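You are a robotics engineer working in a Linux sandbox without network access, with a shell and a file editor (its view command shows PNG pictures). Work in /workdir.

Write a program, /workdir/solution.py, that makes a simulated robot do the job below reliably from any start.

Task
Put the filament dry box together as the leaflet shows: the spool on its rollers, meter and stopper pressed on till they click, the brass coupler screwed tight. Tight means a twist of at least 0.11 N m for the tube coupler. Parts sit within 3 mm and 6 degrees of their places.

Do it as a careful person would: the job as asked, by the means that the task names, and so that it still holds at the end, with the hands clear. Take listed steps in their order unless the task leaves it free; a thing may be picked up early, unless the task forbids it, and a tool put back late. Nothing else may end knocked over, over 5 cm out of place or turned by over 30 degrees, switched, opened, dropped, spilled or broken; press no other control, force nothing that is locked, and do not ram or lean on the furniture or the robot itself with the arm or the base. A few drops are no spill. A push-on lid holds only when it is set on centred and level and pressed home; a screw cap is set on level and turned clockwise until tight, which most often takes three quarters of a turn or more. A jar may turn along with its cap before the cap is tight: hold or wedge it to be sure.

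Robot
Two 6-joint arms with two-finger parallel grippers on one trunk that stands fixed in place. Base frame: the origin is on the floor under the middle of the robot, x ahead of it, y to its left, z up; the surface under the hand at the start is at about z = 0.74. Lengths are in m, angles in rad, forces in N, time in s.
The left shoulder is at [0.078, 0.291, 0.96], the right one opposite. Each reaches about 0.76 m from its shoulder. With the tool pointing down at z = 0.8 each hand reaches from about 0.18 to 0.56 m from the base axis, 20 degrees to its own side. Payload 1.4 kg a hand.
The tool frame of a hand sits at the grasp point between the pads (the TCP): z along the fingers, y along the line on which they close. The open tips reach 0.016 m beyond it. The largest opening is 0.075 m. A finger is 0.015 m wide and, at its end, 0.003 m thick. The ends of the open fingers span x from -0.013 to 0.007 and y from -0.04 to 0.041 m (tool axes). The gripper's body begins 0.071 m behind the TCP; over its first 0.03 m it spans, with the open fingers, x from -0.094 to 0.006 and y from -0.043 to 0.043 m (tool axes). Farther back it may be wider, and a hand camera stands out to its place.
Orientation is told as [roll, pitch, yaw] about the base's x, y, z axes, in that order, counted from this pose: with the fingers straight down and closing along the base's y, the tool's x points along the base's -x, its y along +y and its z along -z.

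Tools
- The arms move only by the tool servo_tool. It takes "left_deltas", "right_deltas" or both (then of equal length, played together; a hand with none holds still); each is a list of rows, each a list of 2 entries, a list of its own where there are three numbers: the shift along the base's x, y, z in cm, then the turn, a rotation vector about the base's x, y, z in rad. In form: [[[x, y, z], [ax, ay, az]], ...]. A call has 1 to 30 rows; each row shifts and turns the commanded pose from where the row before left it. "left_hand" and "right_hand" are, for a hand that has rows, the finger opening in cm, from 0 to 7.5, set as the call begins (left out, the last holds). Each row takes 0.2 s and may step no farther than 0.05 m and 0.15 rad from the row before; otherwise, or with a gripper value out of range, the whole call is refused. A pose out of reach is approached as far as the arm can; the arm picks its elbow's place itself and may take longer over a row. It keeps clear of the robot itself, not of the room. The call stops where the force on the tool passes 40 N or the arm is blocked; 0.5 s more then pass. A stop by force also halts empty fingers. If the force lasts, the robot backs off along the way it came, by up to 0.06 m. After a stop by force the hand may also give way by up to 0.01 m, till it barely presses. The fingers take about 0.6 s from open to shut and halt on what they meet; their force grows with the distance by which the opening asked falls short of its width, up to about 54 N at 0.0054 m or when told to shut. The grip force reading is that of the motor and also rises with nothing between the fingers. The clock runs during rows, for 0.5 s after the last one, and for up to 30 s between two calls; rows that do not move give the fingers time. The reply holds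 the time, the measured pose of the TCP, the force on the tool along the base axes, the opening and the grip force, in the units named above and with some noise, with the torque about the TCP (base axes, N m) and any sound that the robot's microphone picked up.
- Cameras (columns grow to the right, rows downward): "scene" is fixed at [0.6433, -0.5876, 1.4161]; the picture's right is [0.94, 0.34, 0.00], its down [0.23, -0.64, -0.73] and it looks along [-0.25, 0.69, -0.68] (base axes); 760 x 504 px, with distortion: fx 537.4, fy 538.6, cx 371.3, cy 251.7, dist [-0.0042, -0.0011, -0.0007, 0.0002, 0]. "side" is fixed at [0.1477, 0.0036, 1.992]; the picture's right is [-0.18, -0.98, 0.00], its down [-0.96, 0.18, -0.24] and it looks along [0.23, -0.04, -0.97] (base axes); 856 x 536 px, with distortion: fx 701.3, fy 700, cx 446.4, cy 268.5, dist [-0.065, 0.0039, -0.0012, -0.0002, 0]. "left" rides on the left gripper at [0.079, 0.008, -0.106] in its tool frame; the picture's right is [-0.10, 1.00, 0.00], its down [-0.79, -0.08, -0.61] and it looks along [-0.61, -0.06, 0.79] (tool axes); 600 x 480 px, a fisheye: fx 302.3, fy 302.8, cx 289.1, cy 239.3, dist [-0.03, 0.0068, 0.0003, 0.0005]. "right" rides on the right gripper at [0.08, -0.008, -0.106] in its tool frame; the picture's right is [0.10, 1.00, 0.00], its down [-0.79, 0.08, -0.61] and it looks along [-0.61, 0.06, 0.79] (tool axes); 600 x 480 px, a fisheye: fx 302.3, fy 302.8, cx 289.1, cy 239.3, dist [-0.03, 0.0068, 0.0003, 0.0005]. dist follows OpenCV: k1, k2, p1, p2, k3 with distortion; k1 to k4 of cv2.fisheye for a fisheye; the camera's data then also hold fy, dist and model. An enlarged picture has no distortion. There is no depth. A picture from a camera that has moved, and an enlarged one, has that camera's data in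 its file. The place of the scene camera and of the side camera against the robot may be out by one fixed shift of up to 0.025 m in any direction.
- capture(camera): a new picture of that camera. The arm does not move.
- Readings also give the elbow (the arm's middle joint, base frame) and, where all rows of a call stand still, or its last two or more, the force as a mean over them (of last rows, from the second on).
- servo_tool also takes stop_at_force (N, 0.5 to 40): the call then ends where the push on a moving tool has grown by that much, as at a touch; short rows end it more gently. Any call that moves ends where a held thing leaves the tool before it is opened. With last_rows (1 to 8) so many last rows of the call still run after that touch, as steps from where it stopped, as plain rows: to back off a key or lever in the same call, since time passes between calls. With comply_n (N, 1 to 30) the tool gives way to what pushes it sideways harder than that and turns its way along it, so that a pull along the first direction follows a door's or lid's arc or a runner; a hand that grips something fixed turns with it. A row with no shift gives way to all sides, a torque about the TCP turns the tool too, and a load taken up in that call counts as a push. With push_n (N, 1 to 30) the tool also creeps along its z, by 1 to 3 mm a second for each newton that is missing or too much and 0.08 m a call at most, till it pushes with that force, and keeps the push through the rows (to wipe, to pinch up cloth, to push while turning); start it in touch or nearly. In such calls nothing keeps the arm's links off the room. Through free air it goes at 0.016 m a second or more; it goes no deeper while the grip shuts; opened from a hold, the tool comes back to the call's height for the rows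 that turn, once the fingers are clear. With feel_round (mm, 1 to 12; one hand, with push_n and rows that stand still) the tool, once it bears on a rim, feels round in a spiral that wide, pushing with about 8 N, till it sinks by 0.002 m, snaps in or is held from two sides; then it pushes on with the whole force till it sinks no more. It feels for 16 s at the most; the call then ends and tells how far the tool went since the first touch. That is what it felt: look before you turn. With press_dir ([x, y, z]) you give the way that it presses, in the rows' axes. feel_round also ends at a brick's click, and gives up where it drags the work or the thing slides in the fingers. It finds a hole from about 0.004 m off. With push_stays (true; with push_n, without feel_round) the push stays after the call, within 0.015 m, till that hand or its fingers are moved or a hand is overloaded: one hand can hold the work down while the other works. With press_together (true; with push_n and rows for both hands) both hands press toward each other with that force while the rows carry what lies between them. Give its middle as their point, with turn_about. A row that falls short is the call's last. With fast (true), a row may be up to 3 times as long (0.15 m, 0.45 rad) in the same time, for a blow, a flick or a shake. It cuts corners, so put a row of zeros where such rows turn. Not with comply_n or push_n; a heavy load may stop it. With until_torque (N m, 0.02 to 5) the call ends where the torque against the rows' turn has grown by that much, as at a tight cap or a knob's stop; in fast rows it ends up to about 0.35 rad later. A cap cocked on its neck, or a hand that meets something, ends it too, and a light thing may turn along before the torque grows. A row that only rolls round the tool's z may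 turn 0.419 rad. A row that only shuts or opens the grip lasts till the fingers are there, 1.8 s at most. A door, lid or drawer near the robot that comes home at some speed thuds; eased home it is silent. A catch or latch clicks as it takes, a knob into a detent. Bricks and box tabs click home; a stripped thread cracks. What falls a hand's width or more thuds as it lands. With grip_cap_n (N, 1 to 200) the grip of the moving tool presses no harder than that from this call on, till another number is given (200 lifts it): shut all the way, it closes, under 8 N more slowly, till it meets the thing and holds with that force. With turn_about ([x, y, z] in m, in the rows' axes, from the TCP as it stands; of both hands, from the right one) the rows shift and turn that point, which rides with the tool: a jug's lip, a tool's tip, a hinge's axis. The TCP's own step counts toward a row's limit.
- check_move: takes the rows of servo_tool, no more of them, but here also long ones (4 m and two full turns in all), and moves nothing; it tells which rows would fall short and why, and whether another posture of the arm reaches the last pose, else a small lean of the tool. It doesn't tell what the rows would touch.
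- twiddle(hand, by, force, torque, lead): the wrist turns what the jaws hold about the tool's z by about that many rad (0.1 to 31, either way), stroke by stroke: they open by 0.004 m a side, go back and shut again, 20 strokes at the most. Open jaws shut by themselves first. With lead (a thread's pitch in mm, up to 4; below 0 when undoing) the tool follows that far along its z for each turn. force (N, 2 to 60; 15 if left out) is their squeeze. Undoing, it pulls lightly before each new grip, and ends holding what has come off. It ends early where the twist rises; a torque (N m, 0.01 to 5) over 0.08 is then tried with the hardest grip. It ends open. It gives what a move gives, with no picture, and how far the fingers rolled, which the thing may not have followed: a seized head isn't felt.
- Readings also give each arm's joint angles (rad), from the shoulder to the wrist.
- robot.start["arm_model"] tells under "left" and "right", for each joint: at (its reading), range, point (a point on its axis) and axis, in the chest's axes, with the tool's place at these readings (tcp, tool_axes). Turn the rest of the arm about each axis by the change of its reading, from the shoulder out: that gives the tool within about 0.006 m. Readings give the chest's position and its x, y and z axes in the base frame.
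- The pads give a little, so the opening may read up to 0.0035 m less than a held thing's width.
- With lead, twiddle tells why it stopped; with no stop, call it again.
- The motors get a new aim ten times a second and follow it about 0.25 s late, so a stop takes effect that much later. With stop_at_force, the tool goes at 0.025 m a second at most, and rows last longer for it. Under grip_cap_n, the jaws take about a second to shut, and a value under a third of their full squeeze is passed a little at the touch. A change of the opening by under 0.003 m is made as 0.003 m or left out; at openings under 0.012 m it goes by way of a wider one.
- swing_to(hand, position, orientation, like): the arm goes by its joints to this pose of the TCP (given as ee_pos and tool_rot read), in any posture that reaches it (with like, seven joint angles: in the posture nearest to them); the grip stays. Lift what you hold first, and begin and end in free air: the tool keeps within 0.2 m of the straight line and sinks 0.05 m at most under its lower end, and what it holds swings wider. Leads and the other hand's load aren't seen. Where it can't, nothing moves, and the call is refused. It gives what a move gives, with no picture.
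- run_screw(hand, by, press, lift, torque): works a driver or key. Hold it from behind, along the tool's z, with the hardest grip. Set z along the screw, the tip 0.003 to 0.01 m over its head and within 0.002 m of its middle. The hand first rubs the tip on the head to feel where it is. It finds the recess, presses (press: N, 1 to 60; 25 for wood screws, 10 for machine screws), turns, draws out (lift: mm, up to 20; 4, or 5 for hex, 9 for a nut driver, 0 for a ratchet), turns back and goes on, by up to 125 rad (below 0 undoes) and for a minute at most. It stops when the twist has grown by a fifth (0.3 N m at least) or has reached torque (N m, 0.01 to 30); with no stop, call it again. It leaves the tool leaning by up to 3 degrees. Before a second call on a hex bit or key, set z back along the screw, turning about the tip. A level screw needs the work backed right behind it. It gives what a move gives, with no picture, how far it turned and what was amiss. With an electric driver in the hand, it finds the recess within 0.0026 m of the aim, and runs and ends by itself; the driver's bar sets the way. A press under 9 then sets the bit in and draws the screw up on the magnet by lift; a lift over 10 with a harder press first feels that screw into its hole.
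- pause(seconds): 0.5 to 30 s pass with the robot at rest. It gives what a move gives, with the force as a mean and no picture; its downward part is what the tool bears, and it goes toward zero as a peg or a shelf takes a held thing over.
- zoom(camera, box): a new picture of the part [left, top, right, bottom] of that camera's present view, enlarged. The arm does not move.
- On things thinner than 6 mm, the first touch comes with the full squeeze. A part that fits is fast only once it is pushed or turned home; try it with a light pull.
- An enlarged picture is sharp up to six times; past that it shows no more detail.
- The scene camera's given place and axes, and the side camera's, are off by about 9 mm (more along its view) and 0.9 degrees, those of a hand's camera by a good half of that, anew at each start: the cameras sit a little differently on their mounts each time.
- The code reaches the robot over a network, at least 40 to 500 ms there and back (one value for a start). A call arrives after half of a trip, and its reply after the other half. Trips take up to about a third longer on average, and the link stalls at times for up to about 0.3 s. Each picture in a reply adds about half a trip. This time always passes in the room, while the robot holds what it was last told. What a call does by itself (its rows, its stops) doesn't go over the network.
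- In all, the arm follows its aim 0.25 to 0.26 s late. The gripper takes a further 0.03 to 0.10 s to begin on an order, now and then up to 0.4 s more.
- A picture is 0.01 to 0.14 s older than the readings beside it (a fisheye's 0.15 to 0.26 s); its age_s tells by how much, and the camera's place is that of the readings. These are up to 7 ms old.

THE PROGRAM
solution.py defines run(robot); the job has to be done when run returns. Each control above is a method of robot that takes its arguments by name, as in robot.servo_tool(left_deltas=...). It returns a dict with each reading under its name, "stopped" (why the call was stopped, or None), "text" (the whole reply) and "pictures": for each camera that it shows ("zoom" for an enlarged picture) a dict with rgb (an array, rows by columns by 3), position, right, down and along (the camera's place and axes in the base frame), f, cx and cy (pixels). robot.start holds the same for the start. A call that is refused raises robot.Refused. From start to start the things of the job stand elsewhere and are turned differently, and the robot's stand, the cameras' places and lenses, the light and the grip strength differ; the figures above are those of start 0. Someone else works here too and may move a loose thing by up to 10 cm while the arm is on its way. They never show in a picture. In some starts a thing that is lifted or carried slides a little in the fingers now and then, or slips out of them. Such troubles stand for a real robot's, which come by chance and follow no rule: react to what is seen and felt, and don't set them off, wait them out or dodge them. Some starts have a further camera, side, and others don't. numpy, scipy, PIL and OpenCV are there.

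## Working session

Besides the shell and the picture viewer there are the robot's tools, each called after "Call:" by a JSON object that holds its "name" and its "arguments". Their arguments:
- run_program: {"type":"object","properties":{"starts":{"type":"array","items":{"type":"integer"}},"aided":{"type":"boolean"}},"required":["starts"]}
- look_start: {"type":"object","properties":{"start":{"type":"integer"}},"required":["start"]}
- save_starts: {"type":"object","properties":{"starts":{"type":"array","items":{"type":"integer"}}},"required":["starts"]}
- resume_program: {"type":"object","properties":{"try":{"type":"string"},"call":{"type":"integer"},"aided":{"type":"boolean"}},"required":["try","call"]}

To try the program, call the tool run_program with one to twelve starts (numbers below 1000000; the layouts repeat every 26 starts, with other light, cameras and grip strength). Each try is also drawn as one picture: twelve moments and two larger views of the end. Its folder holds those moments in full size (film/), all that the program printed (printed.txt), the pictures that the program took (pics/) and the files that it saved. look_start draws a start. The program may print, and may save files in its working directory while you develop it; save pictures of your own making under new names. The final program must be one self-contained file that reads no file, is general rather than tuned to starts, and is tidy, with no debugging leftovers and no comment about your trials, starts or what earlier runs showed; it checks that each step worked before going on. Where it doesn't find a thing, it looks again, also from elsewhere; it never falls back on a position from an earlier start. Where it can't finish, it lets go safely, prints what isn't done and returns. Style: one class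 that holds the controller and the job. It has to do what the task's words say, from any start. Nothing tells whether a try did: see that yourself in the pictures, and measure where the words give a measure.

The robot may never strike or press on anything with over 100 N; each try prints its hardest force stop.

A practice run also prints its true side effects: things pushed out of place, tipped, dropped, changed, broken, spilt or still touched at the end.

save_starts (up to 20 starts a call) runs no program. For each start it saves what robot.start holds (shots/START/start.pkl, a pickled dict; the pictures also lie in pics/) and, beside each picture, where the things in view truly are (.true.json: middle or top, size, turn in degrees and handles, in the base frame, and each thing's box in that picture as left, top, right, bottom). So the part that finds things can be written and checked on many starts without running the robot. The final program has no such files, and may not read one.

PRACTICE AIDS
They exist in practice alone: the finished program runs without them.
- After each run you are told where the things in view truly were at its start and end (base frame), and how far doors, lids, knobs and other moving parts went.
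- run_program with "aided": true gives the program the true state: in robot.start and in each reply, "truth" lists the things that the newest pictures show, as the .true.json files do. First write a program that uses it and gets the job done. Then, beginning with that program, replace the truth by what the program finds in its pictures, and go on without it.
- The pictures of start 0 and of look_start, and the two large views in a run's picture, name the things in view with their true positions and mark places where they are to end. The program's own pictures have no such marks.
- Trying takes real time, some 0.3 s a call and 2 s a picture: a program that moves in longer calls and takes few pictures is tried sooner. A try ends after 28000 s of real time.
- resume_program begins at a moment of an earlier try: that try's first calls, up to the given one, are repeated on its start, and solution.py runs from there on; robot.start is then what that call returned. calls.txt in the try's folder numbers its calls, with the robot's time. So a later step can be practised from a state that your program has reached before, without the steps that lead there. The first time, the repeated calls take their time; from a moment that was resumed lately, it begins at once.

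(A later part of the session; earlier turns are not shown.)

```bash
cd /workdir; cat src/g_control.py; cat src/e_kinds.py
```

```text
# ---------------------------------------------------------------- the robot and its job

OPEN = 0.075
STRIDE = np.array([0.07, 0.07, 0.08, 0.1, 0.1, 0.13])      # joint travel in one row
PADDING = 0.015                                            # clearance kept on the way
STANDOFF = 0.045                                           # from here the fingers come straight in on a part
LIFT = 0.03                                                # a part is raised this far before it is carried off
SPARE = 0.02                                               # the fingers open this much wider than a part
STROKE = 22                                                # steps of ten degrees in a full stroke of the wrist
ATTEMPTS = 10                                              # for each part
DETOUR = 2.0                                               # cost of putting a part down on its way
LIKELY = 0.55                                              # least score of a thing that is searched for
SURE, CLEAR, PLAIN = 0.22, 0.45, 0.6                       # shares of edges found: the least that counts, good, very good
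GLIMPSE = 0.1                                              # a view with less of a thing's edges can't tell that it is gone
HOVER = 0.003                                              # a part is last lined up this far over the rim of its seat
HANDY = list(itertools.product([0.36], (-0.15, 0, 0.15)))                      # near these places parts are put aside
ALL_OVER = list(itertools.product((0.28, 0.42), np.arange(-0.4, 0.3, 0.1)))    # and near these if that is of no use


class Trouble(Exception):
    """A step that can't be done as things stand."""


class Bump(Trouble):
    """A touch where none was expected."""


class NoWay(Trouble):
    """A place that an arm can't get to."""


def new_thing(name, frame):
    """carrier: the thing in whose seat it sits; fast: whether it is snapped or screwed home; turned: how far, so far."""
    return Record(name=name, kind=KINDS[name.split()[0]], pose=frame, carrier=None, fast=False, turned=0.0)


def is_home(thing):
    return thing.carrier is not None and (thing.fast or thing.kind.name not in FASTENED)


def unseat(thing):
    thing.carrier, thing.fast, thing.turned = None, False, 0.0


def top_of(thing):
    return carry(thing.pose, Z * thing.kind.shape.high[2])


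def cheapest(plans):
    return min(plans, key=lambda plan: plan.cost, default=Record(cost=np.inf))


def rides_on(thing, carrier):
    return thing.carrier is not None and (thing.carrier is carrier or rides_on(thing.carrier, carrier))


class DryBoxJob:
    def __init__(self, robot):
        self.robot = robot
        self.random = np.random.default_rng(0)
        self.heard = ""
        self.arms = [self.new_arm(name, side) for name, side in (("left", 1), ("right", -1))]
        self.things, self.lost, self.board = {}, [], None
        self.unseen = UNSEEN
        self.sightings, self.views = [], []
        self.read(robot.start)

    # ------------------------------------------------------------ moving

    def new_arm(self, name, side):
        start = self.robot.start
        points, picture = start["arm_model"][name]["point"], start["pictures"][name]
        foot = shift(np.add(start["chest position"], [*points[0][:2], points[1][2]]))
        tool = self.reported_tool(start, name)
        mount = inverse(tool) @ lens_pose(picture)
        return Record(name=name, side=side, foot=foot, errors=np.zeros(len(ERROR_SPREAD)), held=None,
                      command=solve_joints(inverse(foot) @ tool), play=FRICTION_LAG.copy(),
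                      sense=np.zeros(6), load=0.0, engaged=False, adrift=False, mishaps=[],
                      lens={key: picture[key] for key in ("f", "fy", "cx", "cy", "dist", "model")},
                      size=np.array(picture["rgb"].shape[1::-1]), reported_mount=mount, mount=mount, tones=[])

    @staticmethod
    def reported_tool(reply, name):
        rotation = Rotation.from_euler("xyz", reply[name + "_tool_rot"]).as_matrix() @ np.diag([-1, 1, -1])
        return pose(rotation, reply[name + "_ee_pos"])

    def read(self, reply):
        self.reply = reply
        self.heard += reply.get("text", "")
        for arm in self.arms:
            arm.reading = solve_joints(inverse(arm.foot) @ self.reported_tool(reply, arm.name))
            arm.joints = arm.reading - BACKLASH * np.tanh((arm.command - arm.reading) / 0.003)
            if arm.held is not None:
                arm.held.pose = true_tool(arm) @ arm.grasp
            arm.opening = reply[arm.name + "_opening"]
            arm.force = np.array(reply.get(arm.name + "_mean force", reply[arm.name + "_ft_force"]))
            arm.torque = np.array(reply[arm.name + "_wrist_torque"])

    def send(self, arm, commands, **options):
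        """Play joint commands as rows of the servo."""
        rows, last = [], link_frames(arm.command)[-1]
        for command, tool in zip(commands, link_frames(np.array(commands))[-1]):
            step, last = between(last, tool), tool
            parts = int(max(length(step[:3]) / 0.048, length(step[3:]) / 0.145)) + 1
            rows += [(command, [list(step[:3] * 100 / parts), list(step[3:] / parts)])] * parts
        for k in range(0, len(rows), 30):
            try:
                reply = self.robot.servo_tool(**{arm.name + "_deltas": [row for _, row in rows[k:k + 30]]}, **options)
            except self.robot.Refused as refusal:
                raise NoWay(f"a move of the {arm.name} arm was refused ({refusal})") from refusal
            arm.command = rows[k:k + 30][-1][0]
            self.read(reply)
            stopped = reply["stopped"] or ("out of reach" if "out of reach" in reply["text"] else "")
            if stopped:
                for each in self.arms:
                    each.adrift = True
                self.regain(arm)
            if arm.held is not None and arm.opening < arm.width - 4 * MM:
                thing, arm.held, arm.load = arm.held, None, 0.0
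                raise self.missing(thing, "slipped out of the fingers")
            if stopped:
                arm.engaged = True
                raise Bump(f"the {arm.name} arm was stopped ({stopped})")

    def missing(self, thing, how="is not where it was"):
        """Note that a thing has to be looked for; returns the trouble to raise."""
        self.lost.append(thing)
        return Trouble(f"the {thing.name} {how}")

    def regain(self, arm):
        """After a stop the servo's aim is unknown: set it anew to where the arm stands."""
        arm.command, arm.sense, arm.adrift = arm.reading, np.zeros(6), False
        with contextlib.suppress(self.robot.Refused):
            self.read(self.robot.swing_to(hand=arm.name, position=self.reply[arm.name + "_ee_pos"],
                                          orientation=self.reply[arm.name + "_tool_rot"],
                                          like=self.reply[arm.name + "_joint angles"]))

    @staticmethod
    def give(arm, joints, point, force):
        """How far the joints' aim has to lead them for the tool to exert a force at a point of its frame."""
        return tool_slopes(arm, joints, carry(true_tool(arm, joints), point))[:3].T @ force / STIFFNESS

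    def slack(self, arm, joints):
        """The lead of the joints' aim at which they bear the load and their friction is idle."""
        if arm.held is None:
            return np.zeros(6)
        return self.give(arm, joints, carry(arm.grasp, arm.held.kind.shape.centre), Z * arm.load)

    def drive(self, arm, path, fine=False, free=True, **options):
        """Take the links along a path of joint angles, leading each joint by its friction lag.

        On a fine move a joint that keeps its direction keeps its lag. In free air the lag that is left at the end
        refines what is known of the friction.
        """
        path = np.array(path)
        moving = np.abs(path - arm.joints).max(0) > (1e-4 if fine else 0.002)
        commands, before, lag, earlier = [arm.command], arm.joints, arm.command - arm.joints, arm.sense
        for joints in path:
            arm.sense = np.where(moving & (np.abs(joints - before) > 1e-5), np.sign(joints - before), arm.sense)
            lead = np.where(fine & (arm.sense == earlier), lag, self.slack(arm, joints) + arm.sense * arm.play)
            commands.append(np.where(moving, joints + lead, commands[-1]))
            before = joints
        self.send(arm, commands[1:] + commands[-1:] * 2, **options)
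        astray = between(true_tool(arm), true_tool(arm, before))
        if free and (length(astray[:3]) > 0.016 or length(astray[3:]) > 0.09):
            self.regain(arm)
            arm.engaged = True
            raise Bump(f"the {arm.name} hand met something")
        if free and not fine:
            arm.play = arm.play + 0.2 * np.clip(before - arm.joints, -0.01, 0.01) * moving * arm.sense

    def glide(self, arm, goal, pace=0.012, **options):
        """Take the tool to a pose along a straight line, by so many metres a row."""
        start = true_tool(arm)
        step = between(start, goal)
        count = int(max(length(step[:3]), length(step[3:]) * 0.2) / pace) + 1
        path = joints_for(arm, np.array([nudged(start, step * k / count) for k in range(count + 1)]))
        if joint_room(path[1:]).min() < np.clip(joint_room(path[0]), -0.02, 0.005):
            raise NoWay(f"the {arm.name} arm doesn't reach there")
        self.drive(arm, path[1:] - path[0] + arm.joints, **options)

    def settle(self, arm, goal, point=PAD, within=(0.7 * MM, 2 * MM, 0.03), tries=6, fall=Z):
        """Bring a point of the tool to its place at a goal, within a level, a vertical and an angular tolerance.

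        The level error is what would be left at the goal's height, going there along fall. Every joint that moves
        adds scatter, the more if it turns back, so only those move that are worth it. Returns whether any did.
        """
        weigh = np.eye(6)
        weigh[:2, 2] = -fall[:2] / fall[2]
        weigh /= np.repeat(within, [2, 1, 3])[:, None]
        for done in range(tries):
            tool = true_tool(arm)
            error = weigh @ np.r_[carry(goal, point) - carry(tool, point), between(tool, goal)[3:]]
            slopes = weigh @ tool_slopes(arm, arm.joints, carry(tool, point))
            options = []
            for chosen in itertools.product((0, 1), repeat=6):
                used = slopes * chosen
                step = np.linalg.solve(used.T @ used + np.eye(6) * 400, used.T @ error)
                scatter = np.where(step * arm.sense > 0, 0.0012, 0.0028) * length(used.T)
                options.append((length(np.r_[error - used @ step, scatter]), step))
            step = min(options, key=lambda option: option[0])[1]
            if length(error) < 1 or not step.any():
                return done > 0
            self.drive(arm, [arm.joints + step], fine=True)
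        return True

    def relax(self, arm):
        """Take the strain out of an arm that touches something."""
        arm.sense = np.zeros(6)
        self.send(arm, [arm.joints + self.slack(arm, arm.joints)] * 2)

    def grip(self, arm, opening, **options):
        self.send(arm, [arm.command], **{arm.name + "_hand": min(opening, OPEN) * 100}, **options)

    def obstacles(self, *excepted):
        solids = FURNITURE + self.unseen + (placed(self.board.kind.solids, self.board.pose) if self.board else [])
        sought = self.lost[:1] if self.unseen else []
        for thing in self.things.values():
            if all(thing is not other for other in [*excepted, *sought, *(arm.held for arm in self.arms)]):
                solids = solids + placed(thing.kind.solids, thing.pose)
        return solids

    def balls_of(self, arm, opening=None):
        """The hand and what it holds, as balls in the tool frame."""
        balls = hand_balls(arm.opening if opening is None else opening)
        if arm.held is None:
            return balls
        load = arm.held.kind.balls
        return np.r_[balls, np.c_[carry(arm.grasp, load[:, :3]), load[:, 3]]]

    def route(self, arm, goal, balls):
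        """Joint waypoints of a short clear way to a goal."""
        if joint_room(goal) < 0:
            raise NoWay(f"the {arm.name} arm doesn't reach there")
        solids, start = self.obstacles(), arm.joints
        ends = arm_clearance(arm, np.array([start, goal]), balls, solids)

        def clear(origins, targets):
            path = origins[:, None] + (targets - origins)[:, None] * np.linspace(0, 1, 15)[1:, None]
            gone = [np.abs(path - end).max(-1) for end in (start, goal)]
            needed = np.minimum(PADDING, np.minimum(ends[0] + 0.06 * gone[0], ends[1] + 0.06 * gone[1]) - MM)
            return (arm_clearance(arm, path.reshape(-1, 6), balls, solids).reshape(needed.shape) >= needed).all(1)

        def passable(way):
            marks = np.concatenate([way[:1]] + [strides(a, b, 0.5) for a, b in zip(way, way[1:])])
            return clear(marks[:-1], marks[1:]).all()

        if passable([start, goal]):
            return [goal]
        raised = [self.raised_from(arm, end, balls, solids, clear) for end in (start, goal)]
        ways = [[start, a, goal] for a in np.concatenate(raised)] + [[start, a, b, goal] for a in raised[0] for b in raised[1]]
        ways.sort(key=lambda way: (np.abs(np.diff(way, axis=0)) / STRIDE).max(1).sum() + len(way))
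        for way in ways[:40] + ways[40::len(ways) // 120 + 1]:
            if passable(way):
                return way[1:]
        raise NoWay(f"no clear way for the {arm.name} arm")

    def raised_from(self, arm, end, balls, solids, clear):
        """Postures above a posture that can be reached from it in one clear move."""
        tool = true_tool(arm, end)
        heights = self.random.uniform(0.01, max(0.05, 1.12 - tool[2, 3]), 300)
        steps = self.random.normal(size=(300, 6)) * heights[:, None] * [0.35, 0.35, 0, 1, 1, 1] + heights[:, None] * np.r_[Z, 0, 0, 0]
        joints = joints_for(arm, np.array([nudged(tool, step) for step in steps]))
        joints = joints[joint_room(joints) > 0.06][:80]
        joints = joints[arm_clearance(arm, joints, balls, solids) > PADDING][:30]
        return joints[clear(np.tile(end, (len(joints), 1)), joints)] if len(joints) else joints

    def travel(self, arm, goal, opening=None):
        """Go to a posture by a clear way, easing in and out of each leg."""
        if arm.adrift:
            self.regain(arm)
        way = [arm.joints] + self.route(arm, goal, self.balls_of(arm, max(arm.opening, opening or 0)))
        path = []
        for start, end in zip(way, way[1:]):
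            count = int(1.3 * (np.abs(end - start) / STRIDE).max()) + 2
            shares = np.arange(1, count + 1) / count
            path += list(start + (end - start) * (shares - 0.6 * np.sin(2 * np.pi * shares) / (2 * np.pi))[:, None])
        self.drive(arm, path, **({} if opening is None else {arm.name + "_hand": opening * 100}))

    def park(self, arm):
        tool = standing([0.25, 0.5 * arm.side, 0.985], arm.side * 45 * DEG) @ spin(Y * np.pi)
        goal = joints_for(arm, tool)
        if np.abs(goal - arm.joints).max() > 0.15:
            self.travel(arm, goal)

    def nearest_first(self, frame):
        return sorted(self.arms, key=lambda arm: -arm.side * frame[1, 3])

    def choose(self, arm):
        """Make room for one arm to work."""
        self.park(self.arms[arm is self.arms[0]])

    # ------------------------------------------------------------ looking

    def picture(self, arm, box=None):
        """A view from a hand's camera, whole or enlarged."""
        reply = self.robot.capture(camera=arm.name) if box is None else self.robot.zoom(camera=arm.name, box=box)
        picture = reply["pictures"][arm.name if box is None else "zoom"]
        tone = wood_tone(picture["rgb"]) if box is None or not arm.tones else None
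        if tone is not None and self.board is None:
            arm.tones.append(tone)
        lens = arm.lens if box is None else {key: picture[key] for key in ("f", "cx", "cy")}
        return self.posed(Record(rgb=picture["rgb"], lens=lens, arm=arm, joints=arm.joints, opening=arm.opening))

    @staticmethod
    def posed(view):
        """The view with its camera's pose and colour balance as they are known by now."""
        tool = true_tool(view.arm, view.joints)
        view.pose, view.cache = tool @ view.arm.mount, {}
        view.blockers = [(fingers_shape(round(view.opening, 3)), tool), (PALM, tool)]
        view.tone = np.median(view.arm.tones or [np.full(3, 5.1)], 0).astype(np.float32)
        return view

    def look_at(self, arm, point, radius):
        """An enlarged view of the ball around a point."""
        local = carry(inverse(true_tool(arm) @ arm.mount), point)
        half = np.clip(arm.lens["f"] * np.arcsin(min(1, radius / length(local))), 50, 200)
        middle = np.clip(project(arm.lens, local), half, arm.size - half)
        return self.picture(arm, [int(value) for value in np.r_[middle - half, middle + half]])

    def sight_fingers(self, arm, views):
        """Find how the camera really sits on the hand from pictures of the open fingers; returns how well they show it."""
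        for view in views:
            view.pose, view.blockers = arm.reported_mount, [(PALM, np.eye(4))]
        starts = block((-6, 0, 6), (-6, 0, 6), (-12, 0, 12)) * MM @ arm.reported_mount[:3, :3].T
        found = max((fit(fingers_shape(OPEN), shift(start), views, [0.006] * 6, (8, 5, 3, 2, 1, 0.7), 300, np.eye(4))
                     for start in starts), key=lambda each: each.support)
        found = fit(fingers_shape(OPEN), found.pose, views, [0.006] * 6, (2, 1, 0.7), prior=np.eye(4))
        arm.mount = inverse(found.pose) @ arm.reported_mount
        return found.support


# ---------------------------------------------------------------- what is known of each kind of thing

def attitudes(tilts, yaws, axis=Y):
    """Ways to lie: each a tilt with the yaws that it may have, all in degrees."""
    return [(spin(axis * tilt * DEG), yaws) for tilt in tilts]


def filling(solid):
    """Balls (x, y, z, radius) that fill a box or drum."""
    radius = np.clip(solid.half.min() / 2, min(solid.half.min(), 5 * MM), 20 * MM)
    inner = solid.half - radius
    points = block(*(np.linspace(-half, half, int(np.ceil(half / radius / 0.9)) + 1) for half in inner))
    if solid.round:
        points[:, :2] *= np.minimum(1, inner[0] / np.maximum(length(points[:, :2]), 1e-9))[:, None]
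    return np.c_[carry(solid.frame, points), np.full(len(points), radius)]


def kind(name, paints, voxel, rests, solids):
    """paints: the colours it is searched by; voxel: the search's grain in mm; rests: how it may lie;
    solids: the room it takes up."""
    balls = np.concatenate([filling(solid) for solid in solids])
    return Record(name=name, shape=SHAPES[name], paints=paints, voxel=voxel * MM, rests=rests, solids=solids, balls=balls,
                  core=np.random.default_rng(0).choice(balls[:, :3], 30), size=length(SHAPES[name].high - SHAPES[name].low))


HALF_TURN, FULL_TURN, FLAT = range(0, 180, 15), range(0, 360, 15), attitudes([0], [0])
KINDS = {k.name: k for k in (
    kind("base", ["teal"], 10, attitudes([0], range(0, 180, 9)),
         [upright_box((-102, 102), (-48, 48), (0, 7)), upright_box((-95, 95), (31, 40), (0, 29)),
          upright_box((-95, 95), (-40, -31), (0, 29)), upright_box((62, 94), (-31, 31), (0, 24)),
          upright_box((-94, -62), (-31, 31), (0, 24))]),
    kind("hood", ["teal"], 10, attitudes([0], range(0, 360, 9)),
         [upright_box((-99, 99), (-44, 44), (0, 143)), upright_box((-22, 22), (-7, 7), (140, 167)),
          upright_drum(24.3, (140, 149.3), (-62, 0)), upright_drum(5, (140, 151), (46, -22)),
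          upright_drum(5, (140, 151), (76, 16))]),
    kind("leaflet", ["paper"], 10, attitudes([0], range(-40, 41, 4)),
         [box(pose(turn(Y * LEAFLET_SLANT), (0.078, 0, 0.127)), (0.005, 0.21, 0.15)), upright_box((60, 230), (-210, 210), (0, 100))]),
    kind("basket", ["paper"], 10, attitudes([0], range(0, 180, 9)),
         [upright_box((-149, 149), (-119, 119), (0, 63)), upright_box((-115, 115), (-80, 80), (0, 100))]),
    kind("board", ["lit grey", "pale"], 10, attitudes([0], range(0, 360, 3)),
         [upright_box((-285, 285), (-150, 150), (0, 6)), upright_box((147, 243), (-110, -42), (0, 8.5)),
          upright_box((147, 243), (-110, -101), (0, 18)), upright_box((147, 243), (-51, -42), (0, 18)),
          upright_box((156, 244), (50, 110), (0, 12)), upright_box((156, 172), (50, 110), (0, 21)),
          upright_box((228, 244), (50, 110), (0, 21)), upright_box((-600, -310), (-150, 150), (0, 48))]),
    kind("spool", ["purple", "lit card"], 7, attitudes([90], HALF_TURN) + attitudes([70, 52, 35], FULL_TURN) + FLAT,
         [upright_drum(60, (-22, 22))]),
    kind("cartridge", ["lit grey", "lit granule"], 4,
         attitudes([0, 90], HALF_TURN) + attitudes([30, 62], FULL_TURN) + attitudes([90], HALF_TURN, X),
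         [upright_box((-11, 11), (-25, 25), (-29, 29))]),
    kind("roller", ["lit white"], 4, attitudes([90], HALF_TURN) + FLAT,
         [upright_drum(8, (-36.5, 36.5)), upright_drum(10.5, (24, 29.6)), upright_drum(10.5, (-29.6, -24))]),
    kind("meter", ["black", "lit display"], 4, attitudes([0], range(0, 180, 20)), [upright_drum(20.5, (-8, 8))]),
    kind("stopper", ["red"], 4, FLAT + attitudes([90], range(0, 360, 30)), [upright_drum(8.5, (-7.7, 7.7))]),
    kind("coupler", ["lit brass", "blue"], 4, FLAT + attitudes([100], range(0, 360, 30)) + attitudes([180], [0]),
         [upright_drum(11, (-9, 3)), upright_drum(7, (0, 9))]),
)}

PAD = np.array([1, 0, 10.5]) * MM        # where the pads bear on a small thing, in the tool frame


def grips(*families):
    """Tool poses in a part's frame. Each family is (point between the pads in mm, closing axis, the fingers'
    direction, pitches about the closing axis in degrees, width in mm, cost)."""
    tools, widths, costs = [], [], []
    for point, closing, fingers, pitches, width, cost in families:
        upright = pose(np.c_[np.cross(closing, fingers), closing, fingers], np.array(point) * MM)
        tools += [upright @ spin(Y * pitch * DEG) @ shift(-PAD) for pitch in pitches]
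        widths += [width * MM] * len(pitches)
        costs += [cost] * len(pitches)
    return Record(tools=np.array(tools), widths=np.array(widths), costs=np.array(costs, float))


# Poses of the shut hand that put the lowest edge of its fingertips on the origin, from above.
TIPS = np.array([0.6, 0, 16]) * MM
POKES = np.array([spin(Z * yaw * DEG) @ spin(Y * (180 + pitch) * DEG) @ shift(X * np.sign(pitch) * 4 * MM - TIPS)
                  for yaw in range(0, 360, 15) for pitch in range(-45, 36, 10)])


def pinches(level, closing, pitches, width):
    """Families of grips on a round part from above. The fingertips reach down to a level of the part, in mm,
    and stay clear of the table if it lies on its side."""
    families = []
    for pitch in pitches:
        cos, sin = np.cos(pitch * DEG), np.sin(pitch * DEG)
        back = np.sign(sin) * max(0, 5.5 * abs(sin) + 6 * abs(cos) + 2.7 - width / 2)
        families.append((np.cross(closing, Z) * back + Z * (level + 5.5 * cos + 5 * abs(sin)), closing, -Z, [pitch], width, 0))
    return families


def pick_ups(width, height):
    """Families of further grips that only serve to take a small drum that lies on its side or upside down."""
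    return ([((1.5, 0, 0), side * Y, -X, range(-50, 51, 10), width, 0.3) for side in (-1, 1)]
            + [((1.5, 0, 0), side * Z, -X, [0], height, 0.3) for side in (-1, 1)]
            + [(point * [-1, 1, -1], Y, Z, *rest) for point, _, _, *rest in pinches(-3, Y, (-50, -40, 20, 30), width)])


def handling(name, squeeze, weight, rim, looks, leeway, turns, stands, grips):
    """squeeze and weight in N; rim: the height over its seat at which a part that is off centre lands, and looks: those
    at which it is lined up, in mm; leeway: how far aside, up (mm) and turned (degrees) it may seem when it is seated;
    turns: its symmetries; stands: the attitudes in which it may be put aside."""
    vars(KINDS[name]).update(squeeze=squeeze, weight=weight, rim=rim * MM, looks=np.array(looks) * MM,
                             leeway=np.multiply(leeway, [MM, MM, DEG]), turns=np.array(turns), stands=stands, grips=grips)


def yawed(step, span=180, attitude=np.eye(4)):
    return [each @ attitude for each in spins(Z, np.arange(0, span, step) * DEG)]


ON_SIDE, ROUND = spin(Y * np.pi / 2), yawed(10, 360)
ROUND_BOTH_WAYS = ROUND + yawed(10, 360, spin(X * np.pi))
ANY_WAY_DOWN = [np.eye(4)] + yawed(90, 360, ON_SIDE) + yawed(180, 360, spin(X * 110 * DEG))      # the last drop on their side
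SLIGHT, STEEP = range(-40, 41, 10), range(-70, 71, 10)
handling("roller", 20, 0.2, 17.5, (36, 24), (4, 4, 6), ROUND_BOTH_WAYS, yawed(45, 180, ON_SIDE),
         grips(*[((1, 0, z), Y, -X, STEEP, 16, abs(z) / 40) for z in (-10, 0, 10)]))
handling("cartridge", 20, 0.4, 16.5, (35, 23), (4, 5, 6), [np.eye(4)] + [spin(axis * np.pi) for axis in (X, Y, Z)],
         yawed(45) + yawed(45, 180, ON_SIDE),
         grips(*[((0, 0, z), X, -Z, STEEP, 22, cost) for z, cost in ((12, 0), (19, 0.3))],
               *[((0, 0, z), Y, -Z, STEEP, 50, cost) for z, cost in ((12, 0.15), (19, 0.45))],
               ((0, 0, 0), Y, -X, SLIGHT, 50, 0.3)))
handling("spool", 30, 3.0, 4.5, (40, 26, 11), (2.8, 3.5, 3.5), ROUND_BOTH_WAYS, yawed(30, 180, ON_SIDE),
         grips(*[((r, 0, 0), Z, -X, range(-45, 46, 15), 44, cost) for r, cost in ((33, 0), (45, 0.5))],
               *[((36.5, side * aside, 14), side * X, -Z, [pitch], 47.5, 2)      # by the hub's hole and the rim
                 for side in (-1, 1) for pitch, aside in ((-40, -4), (-30, -1), (-20, 2), (-10, 4), (0, 6))]))
handling("hood", 30, 2.5, 21.5, (146, 136, 75, 40, 28), (4, 4, 2.5), [np.eye(4)], yawed(45, 360),
         grips(*[((0, 0, 153), axis * s, -Z, range(-50, 51, 5), width, cost)
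                 for axis, width, cost in ((X, 44, 0), (Y, 14, 1)) for s in (-1, 1)]))
handling("meter", 25, 0.2, 6.3, (25, 13), (4, 3.8, 5), [np.eye(4)], yawed(60, 360),
         grips(*[family for each in ROUND for family in pinches(1.8, each[:3, 0], SLIGHT, 41)]))
handling("stopper", 25, 0.05, 8.2, (27, 15), (4, 4.5, 10), ROUND, ANY_WAY_DOWN,
         grips(*pinches(-2.7, Y, STEEP, 17), *pick_ups(17, 15.4)))
handling("coupler", 20, 0.2, 9, (28, 16), (4, 7, 10), ROUND, ANY_WAY_DOWN,
         grips(*pinches(-4.5, Y, STEEP, 21.6), *pick_ups(21.6, 18)))


def seats(*places, attitude=np.eye(4)):
    return [shift(np.array(place) * MM) @ attitude for place in places]


# Where each kind of part belongs: the thing that carries it, and its poses in that thing's frame.
SEATS = {
    "roller": ("base", seats((-36, 0, 22), (36, 0, 22), attitude=spin(X * np.pi / 2))),
    "cartridge": ("base", seats((-78, 0, 36.5), (78, 0, 36.5))),
    "spool": ("base", seats((0, 0, 79), attitude=spin(X * np.pi / 2))),
    "hood": ("base", seats((0, 0, 7.5)) + seats((0, 0, 7.5), attitude=spin(Z * np.pi))),
    "stopper": ("hood", seats((46, -22, 150))),
    "meter": ("hood", seats((-62, 0, 151))),
    "coupler": ("hood", seats((76, 16, 152))),
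}

PARTS = ("roller 1", "roller 2", "cartridge 1", "cartridge 2", "spool", "hood", "stopper", "meter", "coupler")
SEARCH_ORDER = ("leaflet", "spool", "basket", "meter", "stopper", "coupler", *PARTS[:4], "board")
STEPS = (PARTS[:4], PARTS[2:5], PARTS[5:])      # parts that are checked together
PRESSED = ("stopper", "meter")
SMALL = ("stopper", "coupler")
FASTENED = (*PRESSED, "coupler")
PRESSING = (9, 15, 21, 26, 31, 35, 39)    # N
SCREW_STEP = 2.8 * DEG
RISING = 0.14                             # N m, the most twist that the joints' friction shows by itself
TIGHT = ((0.27, 2), (0.2, 8))             # twists that tell a tight coupler when they are read so many steps running
MOST_TURNS = 5                            # a coupler that turns on for longer has not caught its thread
HARD, BEARING = 50, 4.5                   # N, the grip and the push while screwing

FURNITURE = [upright_box((-1000, 2000), (-2000, 2000), (0, 740)), *BODY]
UNSEEN = [upright_box((150, 1000), (-1000, 1000), (700, 920)), upright_box((590, 1000), (-1000, 1000), (700, 1020))]
WORK_AREA = np.array([[0.16, -0.72], [0.76, 0.46]])
```

```bash
cd /workdir; cat src/i_hands.py; cat dev/devjob.py
```

```text
    # ------------------------------------------------------------ choosing a grasp

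    def effort(self, arm, tools, openings, solids, rise, margin=0.06):
        """Cost of each tool pose for coming in along the fingers and for lifting from there; inf where it can't be.

        Postures like those in which something has gone wrong cost more.
        """
        stops = [tools, tools @ shift(-Z * 0.02), tools @ shift(-Z * STANDOFF), shift(Z * rise / 2) @ tools, shift(Z * rise) @ tools]
        joints = joints_for(arm, np.array(stops))
        rooms, gap = joint_room(joints), np.full(len(tools), -1.0)
        for opening in np.unique(openings):
            chosen = (rooms.min(0) > margin) & (openings == opening) & (tools[:, 2, 2] < 0.1)
            if chosen.any():
                gaps = arm_clearance(arm, joints[:, chosen].reshape(-1, 6), hand_balls(opening), solids)
                gap[chosen] = gaps.reshape(len(stops), -1).min(0)
        cost = np.full(len(tools), np.inf)
        good = gap > (margin - 0.06) / 15
        blind = ~in_sight((stops[2][good] @ arm.mount)[:, :3, 3], tools[good, :3, 3] + Z * 0.015, solids)
        tilt = np.arccos(np.clip(-tools[good, 2, 2], -1, 1))
        cost[good] = (tilt ** 2 + 10 * np.maximum(tilt - 0.88, 0) + 2 * tools[good, 2, 1] ** 2 + 0.8 * blind
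                      + 4 * np.maximum(0.25 - rooms[0, good], 0) + 5 * np.maximum(0.16 - rooms.min(0)[good], 0)
                      + 120 * np.maximum(0.006 - gap[good], 0) + np.maximum(1.2 - joints[0, good, 2], 0)
                      + sum(np.exp(-length((joints[0, good] - mishap) / 0.4) ** 2) for mishap in arm.mishaps))
        return cost

    def best_turns(self, arm, thing, frames, grips, stage, solids, margin=0.06):
        """For each grip, the least cost of having a part so in one of some frames, and the pose that has it.

        stage is "take", "seat" or "screw". Screwing costs less where the hand can turn on for long.
        """
        poses = np.concatenate([frame @ thing.kind.turns for frame in frames])
        tools = poses[None] @ grips.tools[:, None]
        openings = np.minimum(grips.widths + SPARE / (2 if stage == "seat" else 1), OPEN)
        rise = {"seat": thing.kind.looks[0], "screw": 0.005}.get(stage, max(LIFT, self.depth_in_seat(thing, frames[0])))
        costs = self.effort(arm, tools.reshape(-1, 4, 4), np.repeat(openings, len(poses)), solids, rise, margin)
        costs = costs.reshape(tools.shape[:2])
        if stage == "screw":
            steps = np.cumprod([np.isfinite(np.roll(costs, k, 1)) for k in range(1, STROKE + 1)], 0).sum(0)
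            costs = np.where(steps > 1, costs + STROKE / np.maximum(steps, 1), np.inf)
        return costs.min(1), poses[costs.argmin(1)]

    def depth_in_seat(self, thing, frame):
        """How far a part in some pose has to go up to be clear of its seat."""
        offsets = [(frame - seat)[:3, 3] for seat in self.free_seats(thing)[1]]
        return max([0] + [thing.kind.looks[0] - offset[2] for offset in offsets if length(offset[:2]) < 0.04 and offset[2] > -0.03])

    def access(self, thing, frames, stage):
        """For each arm and each grip of a part, the cost of having it so in one of some frames, and the best pose."""
        both = [self.best_turns(arm, thing, frames, thing.kind.grips, stage, self.obstacles(thing)) for arm in self.arms]
        return Record(costs=np.array([costs for costs, _ in both]) + thing.kind.grips.costs / 2, poses=[poses for _, poses in both])

    def grounded(self, thing):
        """A thing's pose, raised if it seems to reach into what it lies on."""
        corners = carry(thing.pose, thing.kind.shape.corners)
        return shift(Z * np.clip(np.max(np.where(self.on_board(corners), BOARD, TABLE) - corners[:, 2]), 0, 0.008)) @ thing.pose

    def on_board(self, points, border=0.002):
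        return (np.abs(carry(inverse(self.board.pose), points)[..., :2]) < self.board.kind.solids[0].half[:2] - border).all(-1)

    def joined(self, thing, taking, setting, carrier):
        """The cheapest way to take a part and to set it down with one grip."""
        costs = taking.costs + setting.costs
        arm, k = np.unravel_index(costs.argmin(), costs.shape)
        return Record(thing=thing, arm=self.arms[arm], cost=costs[arm, k], width=thing.kind.grips.widths[k], carrier=carrier,
                      grip=inverse(self.grounded(thing)) @ taking.poses[arm][k] @ thing.kind.grips.tools[k],
                      seat=inverse(carrier.pose) @ setting.poses[arm][k])

    def places_aside(self, thing, *avoided, targets=HANDY, stands=None):
        """Poses in which a part can stand on bare places of the board, near some targets but away from some things."""
        spots = carry(self.board.pose, block(np.arange(-0.27, 0.28, 0.015), np.arange(-0.135, 0.14, 0.015), (0.006,)))
        solids = self.obstacles(thing)[len(FURNITURE) + len(self.unseen) + 1:]
        apart = np.min([length(spots - other.pose[:3, 3]) for other in (self.things["base"], *avoided)], 0)
        places, nearly_upright = [], thing.pose[2, 2] > np.cos(18 * DEG)
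        as_it_lies = yawed(45, 360, pose(thing.pose[:3, :3])) if nearly_upright and targets is ALL_OVER else []
        for rest in stands or thing.kind.stands + as_it_lies:
            rest = shift(-Z * carry(rest, thing.kind.shape.corners)[:, 2].min()) @ rest
            centres, radii = carry(rest, thing.kind.balls[:, :3]), thing.kind.balls[:, 3]
            outline, low = spots[:, None] + centres * [1, 1, 0] + Z * 0.008, centres[:, 2] - radii < 0.01
            room = np.min([(distance_to(solid, outline) - radii).min(1) for solid in solids], 0)
            usable = (room > 0.015) & self.on_board(outline[:, low], radii[low, None] + 0.004).all(1)
            for target in targets:
                merit = np.minimum(room, 0.06) + 0.5 * np.minimum(apart, 0.17) - 0.1 * len(targets) * length(spots[:, :2] - target)
                place = shift(spots[np.where(usable, merit, -9).argmax()]) @ rest
                if usable.any() and not any(np.allclose(place, other, atol=0.04) for other in places):
                    places.append(place)
        return places

    def own_move(self, thing, targets=HANDY):
        """The cheapest way to start a part toward its seat: straight there, or to a place where it can be grasped anew."""
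        carrier, seats = self.free_seats(thing)
        taking, seating = self.access(thing, [self.grounded(thing)], "take"), self.access(thing, seats, "seat")
        plans = [self.joined(thing, taking, seating, carrier)]
        if plans[0].cost > 1.5 * DETOUR and np.isfinite(taking.costs.min() + seating.costs.min()):
            stages = [self.access(thing, [place], "take") for place in self.places_aside(thing, targets=targets)
                      if length(between(place, thing.pose) * np.repeat([1, 0.1], 3)) > 0.03]
            onward = [(stage.costs + seating.costs).min() + DETOUR for stage in stages]
            for stage, cost in zip(stages, onward):
                plans.append(self.joined(thing, taking, stage, self.board))
                plans[-1].cost += min(cost, *((stage.costs + other.costs).min() + DETOUR + rest for other, rest in zip(stages, onward)))
        return cheapest(plans)

    @contextlib.contextmanager
    def supposing(self, poses):
        """Plan as if some things had other poses, given by their names."""
        real = {name: self.things[name].pose for name in poses}
        for name in poses:
            self.things[name].pose = poses[name]
        try:
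            yield
        finally:
            for name in poses:
                self.things[name].pose = real[name]

    def cost_if(self, thing, poses):
        with self.supposing(poses):
            return self.own_move(thing).cost

    def making_way(self, other, thing, poses):
        """The move of a loose part to the place where it best lets a part be fitted, with some poses supposed by then."""
        taking = self.access(other, [self.grounded(other)], "take")
        places = self.places_aside(other, thing, other) if np.isfinite(taking.costs.min()) else []
        plans = sorted((self.joined(other, taking, self.access(other, [place], "take"), self.board) for place in places),
                       key=lambda plan: plan.cost)[:8]
        for plan in plans:
            if np.isfinite(plan.cost):
                plan.cost += self.cost_if(thing, {**poses, other.name: self.board.pose @ plan.seat})
        return cheapest(plans)

    def clearing(self, thing):
        """A move that takes one of one or two loose parts out of the way of another."""
        ends = [frame[:2, 3] for frame in (thing.pose, *self.free_seats(thing)[1])]
        near = [other for other in self.things.values() if other is not thing and other.kind.name in SEATS and other.carrier is None
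                and length(ends - other.pose[:2, 3]).min() < 0.15 + other.kind.size / 2]
        for count in (1, 2):
            plans = []
            for group in itertools.combinations(near, count):
                gone = {other.name: shift(-Z) @ other.pose for other in group}
                if np.isfinite(self.cost_if(thing, gone)):
                    plans += [self.making_way(other, thing, gone) for other in group]
            if np.isfinite(cheapest(plans).cost):
                break
        return cheapest(plans)

    def fetching(self):
        """A move that takes a small part out from behind the base, if the finished box would be badly in its way."""
        finished = {name: self.free_seats(self.things[name])[1][0] for name in PARTS if name not in FASTENED}
        for thing in (self.things[name] for name in FASTENED):
            later = min(self.cost_if(thing, {**finished, "hood": seat}) for seat in self.free_seats(self.things["hood"])[1])
            if later > DETOUR:
                plan = self.making_way(thing, thing, finished)
                if plan.cost + DETOUR / 2 < later:
                    return plan
        return cheapest([])

    def plan(self, thing):
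        """The next move that brings a part nearer to being home."""
        if thing.carrier:
            gripping = self.access(thing, [thing.pose], "screw")
            ways = [lambda: self.joined(thing, gripping, gripping, thing.carrier)]
        else:
            ways = [self.fetching] * (thing.name not in FASTENED)
            ways += [lambda: self.own_move(thing), lambda: self.clearing(thing), lambda: self.own_move(thing, ALL_OVER)]
        for way in ways:
            plan = way()
            if np.isfinite(plan.cost):
                return plan
        raise self.missing(thing, "can't be grasped as it seems to lie")

    # ------------------------------------------------------------ taking and setting down

    def grasp(self, plan):
        """Shut the fingers on a part as planned."""
        arm, thing = plan.arm, plan.thing
        self.choose(arm)
        self.travel(arm, joints_for(arm, self.grounded(thing) @ plan.grip @ shift(-Z * STANDOFF)), min(plan.width + SPARE, OPEN))
        if not self.examine(arm, thing):
            raise Trouble(f"the {thing.name} lies otherwise than it seemed")
        arm.engaged = True
        self.glide(arm, thing.pose @ plan.grip @ shift(-Z * 0.022))
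        self.settle(arm, thing.pose @ plan.grip @ shift(-Z * 0.022), within=(2 * MM, 4 * MM, 0.04), tries=3)
        self.glide(arm, thing.pose @ plan.grip, 0.006, fine=True)
        self.refit(thing, self.close_up(arm, thing), (0.0015, 0.03))
        self.settle(arm, thing.pose @ plan.grip, within=(1.8 * MM, 1.5 * MM, 0.05), tries=3)
        self.clasp(arm, thing, plan.width, plan.grip)

    def lift(self, arm):
        depth = self.depth_in_seat(arm.held, arm.held.pose)
        self.back_off(arm, Z * (depth if depth > 0.005 else LIFT))
        arm.engaged = False
        self.check_hold(arm)

    def clasp(self, arm, thing, width, grip):
        """Shut the fingers on a part: the pads centre it and turn it square to their faces."""
        self.grip(arm, 0, grip_cap_n=thing.kind.squeeze)
        if abs(arm.opening - width + MM) > 4 * MM:
            raise self.missing(thing, "was missed by the fingers")
        seen, planned = inverse(true_tool(arm)) @ thing.pose, inverse(grip)
        square = pose(swing(seen[:3, :3] @ planned[1, :3], Y)) @ shift(-PAD) @ seen
        arm.held, arm.width, arm.load = thing, arm.opening, thing.kind.weight
        arm.grasp = shift(PAD + Y * (planned[1, 3] - square[1, 3])) @ square

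    def check_hold(self, arm):
        """See how the part sits in the fingers now: it can slide between the pads and swivel on them."""
        thing = arm.held
        view = self.close_up(arm, thing)
        tool = true_tool(arm, view.joints)
        lever = np.eye(6)
        lever[:3, 3:] = np.cross(np.eye(3), arm.grasp[:3, 3] - PAD).T
        motions = (np.kron(np.eye(2), tool[:3, :3]) @ lever)[:, [0, 2, 1, 3, 4, 5]]
        slides = np.r_[np.outer([0, 0.005, 0.01, 0.015], -motions[2, :2]), 0.004 * ring(6)]
        steps = np.c_[slides, [0] * 4 + [0.15, -0.15] * 3] @ motions[:, [0, 1, 4]].T
        found = self.best_fit(thing, view, tool @ arm.grasp, motions * [0.0015, 0.0015, 0.0005, 0.01, 0.03, 0.015],
                              motions * [0.003, 0.003, 0.0005, 0.015, 0.1, 0.02], steps, 3, PLAIN)
        if found.support >= SURE:
            arm.grasp, thing.pose = inverse(tool) @ found.pose, found.pose

    def pose_for(self, arm, frames, stage):
        """Of some frames and their like, the one that the held part can best be brought to."""
        held = Record(tools=inverse(arm.grasp)[None], widths=np.array([arm.width]))
        if frames:
            costs, poses = self.best_turns(arm, arm.held, frames, held, stage, self.obstacles(), 0.012)
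            if np.isfinite(costs[0]):
                return poses[0]
        raise NoWay(f"the {arm.held.name} can't be set down from this grasp")

    @staticmethod
    def over(arm, frame, height):
        """The tool's pose that holds its part at a height over a frame."""
        return shift(Z * height) @ frame @ inverse(arm.grasp)

    def compare(self, arm, carrier, seat):
        """Look at the held part and at its seat."""
        self.check_hold(arm)
        view = self.look_at(arm, (carrier.pose @ seat)[:3, 3], 0.05 + arm.held.kind.size / 3)
        if not self.track(carrier, view) and not arm.engaged:
            raise self.missing(carrier)

    @staticmethod
    def foot_of(arm):
        """The middle of the held part's lowest level, in the tool frame."""
        thing = arm.held
        middle = carry(thing.pose, thing.kind.shape.centre)
        return carry(inverse(true_tool(arm)), np.r_[middle[:2], carry(thing.pose, thing.kind.shape.corners)[:, 2].min()])

    def height_over(self, arm, frame):
        return arm.held.pose[2, 3] - frame[2, 3]

    def dip(self, arm, carrier, seat):
        """Line the held part up just over its seat's rim till the pictures show it so, and take it just under the rim.

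        That last move is made by the shoulder alone, which keeps it on course.
        """
        rim = arm.held.kind.rim
        for tolerance in np.array([0.7, 0.9, 0.9, 1.1, 1.3, 1.5]) * MM:
            self.compare(arm, carrier, seat)
            foot = self.foot_of(arm)
            fall = tool_slopes(arm, arm.joints, carry(true_tool(arm), foot))[:3, 1]
            hover = shift(fall / fall[2] * HOVER) @ self.over(arm, carrier.pose @ seat, rim)
            if not self.settle(arm, hover, foot, (tolerance, 2.5 * MM, 0.04), 5, fall):
                break
        step = (rim - 0.003 - self.height_over(arm, carrier.pose @ seat)) / fall[2]
        self.drive(arm, arm.joints + np.outer([0.5, 1], np.eye(6)[1] * step), fine=True, free=False)

    def lower(self, arm, frame, beyond=0.004):
        """Let the held part down toward a frame in short steps, till it is there or bears on something."""
        withheld = 0
        while withheld < np.clip(self.height_over(arm, frame), 0.003, 0.006):
            before = self.height_over(arm, frame)
            step = min(0.006, before + beyond)
            if step < 0.003:
                break
            with contextlib.suppress(NoWay):
                self.glide(arm, self.over(arm, frame, before - step), 0.0031, fine=True, free=False)
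            withheld = max(0, withheld + 0.8 * step - before + self.height_over(arm, frame))

    def bear_down(self, arm):
        """Press straight down with the fingertips, harder and harder, till something snaps in."""
        start, lead = true_tool(arm), np.zeros(6)
        for force in PRESSING:
            if "snap" in self.heard:
                break
            sunk = (carry(true_tool(arm), TIPS) - carry(start, TIPS)) * Z
            joints = joints_for(arm, shift(sunk) @ start)
            lead = lead + 0.5 * (joints - arm.joints)
            goal = joints + lead + self.give(arm, joints, TIPS, -Z * force)
            with contextlib.suppress(Bump):
                self.send(arm, [*strides(arm.command, goal, 0.002 * force), goal, goal])

    def release(self, arm, spare=SPARE / 2):
        """Let go without a jolt, and draw the hand back."""
        arm.load = 0.0
        self.relax(arm)
        arm.held, arm.engaged = None, False
        self.grip(arm, arm.opening + spare)
        self.back_off(arm, -true_tool(arm)[:3, 2] * STANDOFF)

    def back_off(self, arm, step):
        """Shift the tool by as much of a step as the arm can."""
        for share in (1, 0.75, 0.5, 0.25):
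            with contextlib.suppress(NoWay):
                return self.glide(arm, shift(step * share) @ true_tool(arm), 0.006)

    def put_aside(self, arm, places):
        """Stand the held part on one of some places."""
        thing, place = arm.held, self.pose_for(arm, places, "take")
        self.travel(arm, joints_for(arm, self.over(arm, place, LIFT)))
        self.check_hold(arm)
        self.glide(arm, self.over(arm, place, 0.008), 0.006)
        self.lower(arm, place, 0.01)
        self.release(arm, SPARE)
        self.examine(arm, thing)
"""logging subclass + checkpoints"""
from harness import *
import harness, io
class P(pickle.Pickler):
    def persistent_id(s,o):
        if isinstance(o,Record) and 'voxel' in vars(o): return o.name
class U(pickle.Unpickler):
    def persistent_load(s,p): return KINDS[p]
def mm(v): return np.round(np.asarray(v)*1000,1)
_fit=harness.fit; LAST=[None]
def fit_logged(*a,**k):
    LAST[0]=_fit(*a,**k); return LAST[0]
harness.fit=fit_logged
_cand=harness.candidates
def cand_logged(kind,views,area,levels,things,*a):
    t0=time.process_time(); r=_cand(kind,views,area,levels,things,*a)
    print('    cand',kind.name,len(levels),'levels',f'{time.process_time()-t0:.0f}s',[(round(c.support*100),round(c.score*100),mm(c.pose[:3,3]).round().astype(int).tolist()) for c in r[:3]]); return r
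harness.candidates=cand_logged
class Dev(DryBoxJob):
    verbose=1
    def log(s,*a): print(f'[{s.robot.n} {s.robot.t:.0f}s]',*a)
    def save(s,tag):
        d={k:v for k,v in vars(s).items() if k not in('robot','reply','heard','_v','_press')}
        for v in s.views: v.cache={}
        if tag!='survey': d['views']=[]
        d['_n']=s.robot.n; d['_truth']=s.robot.truth
        P(open(f'state_{tag}.pkl','wb')).dump(d); s.log('checkpoint',tag)
    @classmethod
    def resume(cls,tap,path):
        s=cls.__new__(cls); d=U(open(path,'rb')).load(); tap.n=d.pop('_n'); tap.truth={**d.pop('_truth'),**tap.truth}
        vars(s).update(d); s.robot=tap; s.heard=''; s.reply=tap.start
        for t in s.things.values(): t.fast=getattr(t,'fast',False); t.turned=getattr(t,'turned',0.)
        for a in s.arms: a.mishaps=getattr(a,'mishaps',[]); a.adrift=getattr(a,'adrift',False)
        return s
    def shot(s,tag,view,items):
        cv2.imwrite(f'o_{s.robot.n:04d}_{tag}.jpg',overlay(view,items)[...,::-1])
    def refit(s,thing,view,*a,**k):
        p=thing.pose; r=super().refit(thing,view,*a,**k); f=LAST[0]
        s.log('  refit',thing.name,f'sup {f.support:.2f} seen {f.seen:.2f} moved',mm(between(p,f.pose)))
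        s.shot(thing.name.replace(' ',''),view,[(thing.kind.shape,f.pose)]); return r
    def best_fit(s,*a):
        LAST[0]=r=super().best_fit(*a); return r
    def sight_fingers(s,arm,views):
        r=super().sight_fingers(arm,views); s.log('  fingers',arm.name,f'{r:.2f}',mm(between(arm.reported_mount,arm.mount))); return r
    def orient(s,thing,views):
        p=thing.pose; super().orient(thing,views); a=length(between(p,thing.pose)[3:])/DEG
        if a>1: s.log('  ORIENT',thing.name,f'by {a:.0f} now {np.arccos(np.clip(thing.pose[2,2],-1,1))/DEG:.0f}',[t['tilt'] for t in s.robot.truth.get(thing.name,[])])
    def judge(s,arm,thing):
        r=super().judge(arm,thing); m=s.misfit(thing); s.log('  judge',thing.name,r,mm(m[:2]),f'{m[2]/DEG:.1f}deg',thing.fast,f'{thing.turned:.2f}',s.truth_rel(thing.kind.name)); return r
    def best_poke(s,thing):
        r=super().best_poke(thing); s.log('PRESS',thing.name,r.arm.name,f'cost {r.cost:.2f} tilt {np.arccos(-r.poke[2,2])/DEG:.0f}'); return r
    def entered(s,thing):
        r=super().entered(thing); m=s.misfit(thing); s.log('  entered',r,mm(m[:2]),f'{m[2]/DEG:.1f}deg',s.truth_rel(thing.kind.name)); return r
    def inspect(s,parts):
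        s.log('INSPECT',[p.name for p in parts]); return super().inspect(parts)
    def close_up(s,*a):
        s._v=super().close_up(*a); return s._v
    def check_hold(s,arm):
        g=arm.grasp; super().check_hold(arm); f=LAST[0]
        s.log('  hold',f'open {arm.opening*1000:.1f} sup {f.support:.2f} seen {f.seen:.2f} moved',mm(between(g,arm.grasp)))
        s.shot('hold',s._v,[(arm.held.kind.shape,f.pose)])
    def off(s,arm,frame): return mm(arm.held.pose[:3,3]-frame[:3,3])
    def dip(s,arm,carrier,seat):
        super().dip(arm,carrier,seat); s.log('  dip: off',s.off(arm,carrier.pose@seat),'rim',mm(arm.held.kind.rim))
    def bear_down(s,arm):
        s._press=(true_tool(arm),TIPS)
        try: return super().bear_down(arm)
        finally: s._press=None
    _press=None
    def send(s,arm,*a,**k):
        r=super().send(arm,*a,**k)
        if s._press:
            T,p=s._press; N=true_tool(arm); s.log('   press',mm(carry(N,p)-carry(T,p)),mm(between(T,N)[3:]),'F',arm.force,'T',mm(arm.torque),'lead',mm(arm.command-arm.joints).round())
        return r
    def drive(s,arm,*a,**k):
        p=true_tool(arm); r=super().drive(arm,*a,**k)
        if sys._getframe(1).f_code.co_name=='screw': s.log('  stroke',len(a[0]),mm(between(p,true_tool(arm))),'F',arm.force,'T',mm(arm.torque),s.tr())
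        return r
    def tr(s):
        T=s.robot.truth; return [(T[n][0]['yaw'],T[n][0]['centre'][2]) for n in('coupler','hood') if n in T]
    def install(s,thing):
        if is_home(thing) and not s.lost: return
        super().install(thing); s.log('PLACED',thing.name,s.truth_rel(thing.kind.name))
    def settle(s,arm,goal,point=PAD,*a,**k):
        n=s.robot.n; fl=k.get('fall',a[2] if len(a)>2 else Z)
        def e():
            d=carry(goal,point)-carry(true_tool(arm),point); d[:2]-=fl[:2]/fl[2]*d[2]; return mm(np.r_[d,between(true_tool(arm),goal)[3:]])
        e0=e()
        r=super().settle(arm,goal,point,*a,**k); s.log('  settle',e0[:3],'->',e(),s.robot.n-n,'steps'); return r
    def find(s,thing):
        s.log('FIND',thing.name,mm(thing.pose[:3,3])); super().find(thing); s.log('  found',mm(centre_of(thing)),'z-axis',thing.pose[:3,2].round(2).tolist(),[(t['centre'],t['tilt']) for t in s.robot.truth.get(thing.kind.name,[])])
    def grasp(s,plan):
        thing=plan.thing; t=thing.pose@plan.grip; s.log('TAKE',thing.name,plan.arm.name,f'cost {plan.cost:.2f} width {plan.width*1000:.0f} tilt {np.arccos(-t[2,2])/DEG:.0f} to {plan.carrier.name}'); super().grasp(plan)
    def lower(s,arm,frame,*a):
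        n=s.robot.n; super().lower(arm,frame,*a); s.log('  lower: off',s.off(arm,frame),'F',arm.force,s.robot.n-n,'steps')
    def read(s,reply):
        super().read(reply); s.watch()
        t=reply.get('text','')
        if reply.get('stopped') or 'heard' in t or 'out of reach' in t: s.log('  !!',[l.replace('; the commanded pose is now the measured one','.') for l in t.split('\n') if not l.startswith(('left_','right_','chest','t:','left joints','right joints'))])
    def watch(s):
        old=getattr(s,'_seen',None) or {}; s._seen={k:[np.array(t['centre']) for t in v] for k,v in s.robot.truth.items()}
        busy=[a.held.kind.name for a in s.arms if a.held is not None]; last=getattr(s,'_busy',{}); last.update({b:s.robot.n for b in busy}); s._busy=last
        for k,v in s._seen.items():
            if k in s.things and s.things[k].carrier is not None and k!='hood' or k+' 1' in s.things and s.things[k+' 2'].carrier is not None: continue
            for p in v:
                if k in old and len(old[k])==len(v) and s.robot.n-last.get(k,-9)>1 and min(length(p-o) for o in old[k])>0.006: s.log('  MOVED',k,'to',mm(p),'from',[mm(o).tolist() for o in old[k]])
    def truth_rel(s,name):
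        T=s.robot.truth; b=T['base'][0]; B=standing(np.array(b['centre'])-[0,0,.0145],b['yaw']*DEG)
        return [(mm(carry(inverse(B),t['centre'])).tolist(),t['yaw']-b['yaw'],t['tilt']) for t in T.get(name,[])]
def start(robot,state=None):
    sys.stdout=open('log.txt','w',buffering=1)
    tap=Tap(robot); return Dev.resume(tap,state) if state else Dev(tap)
```

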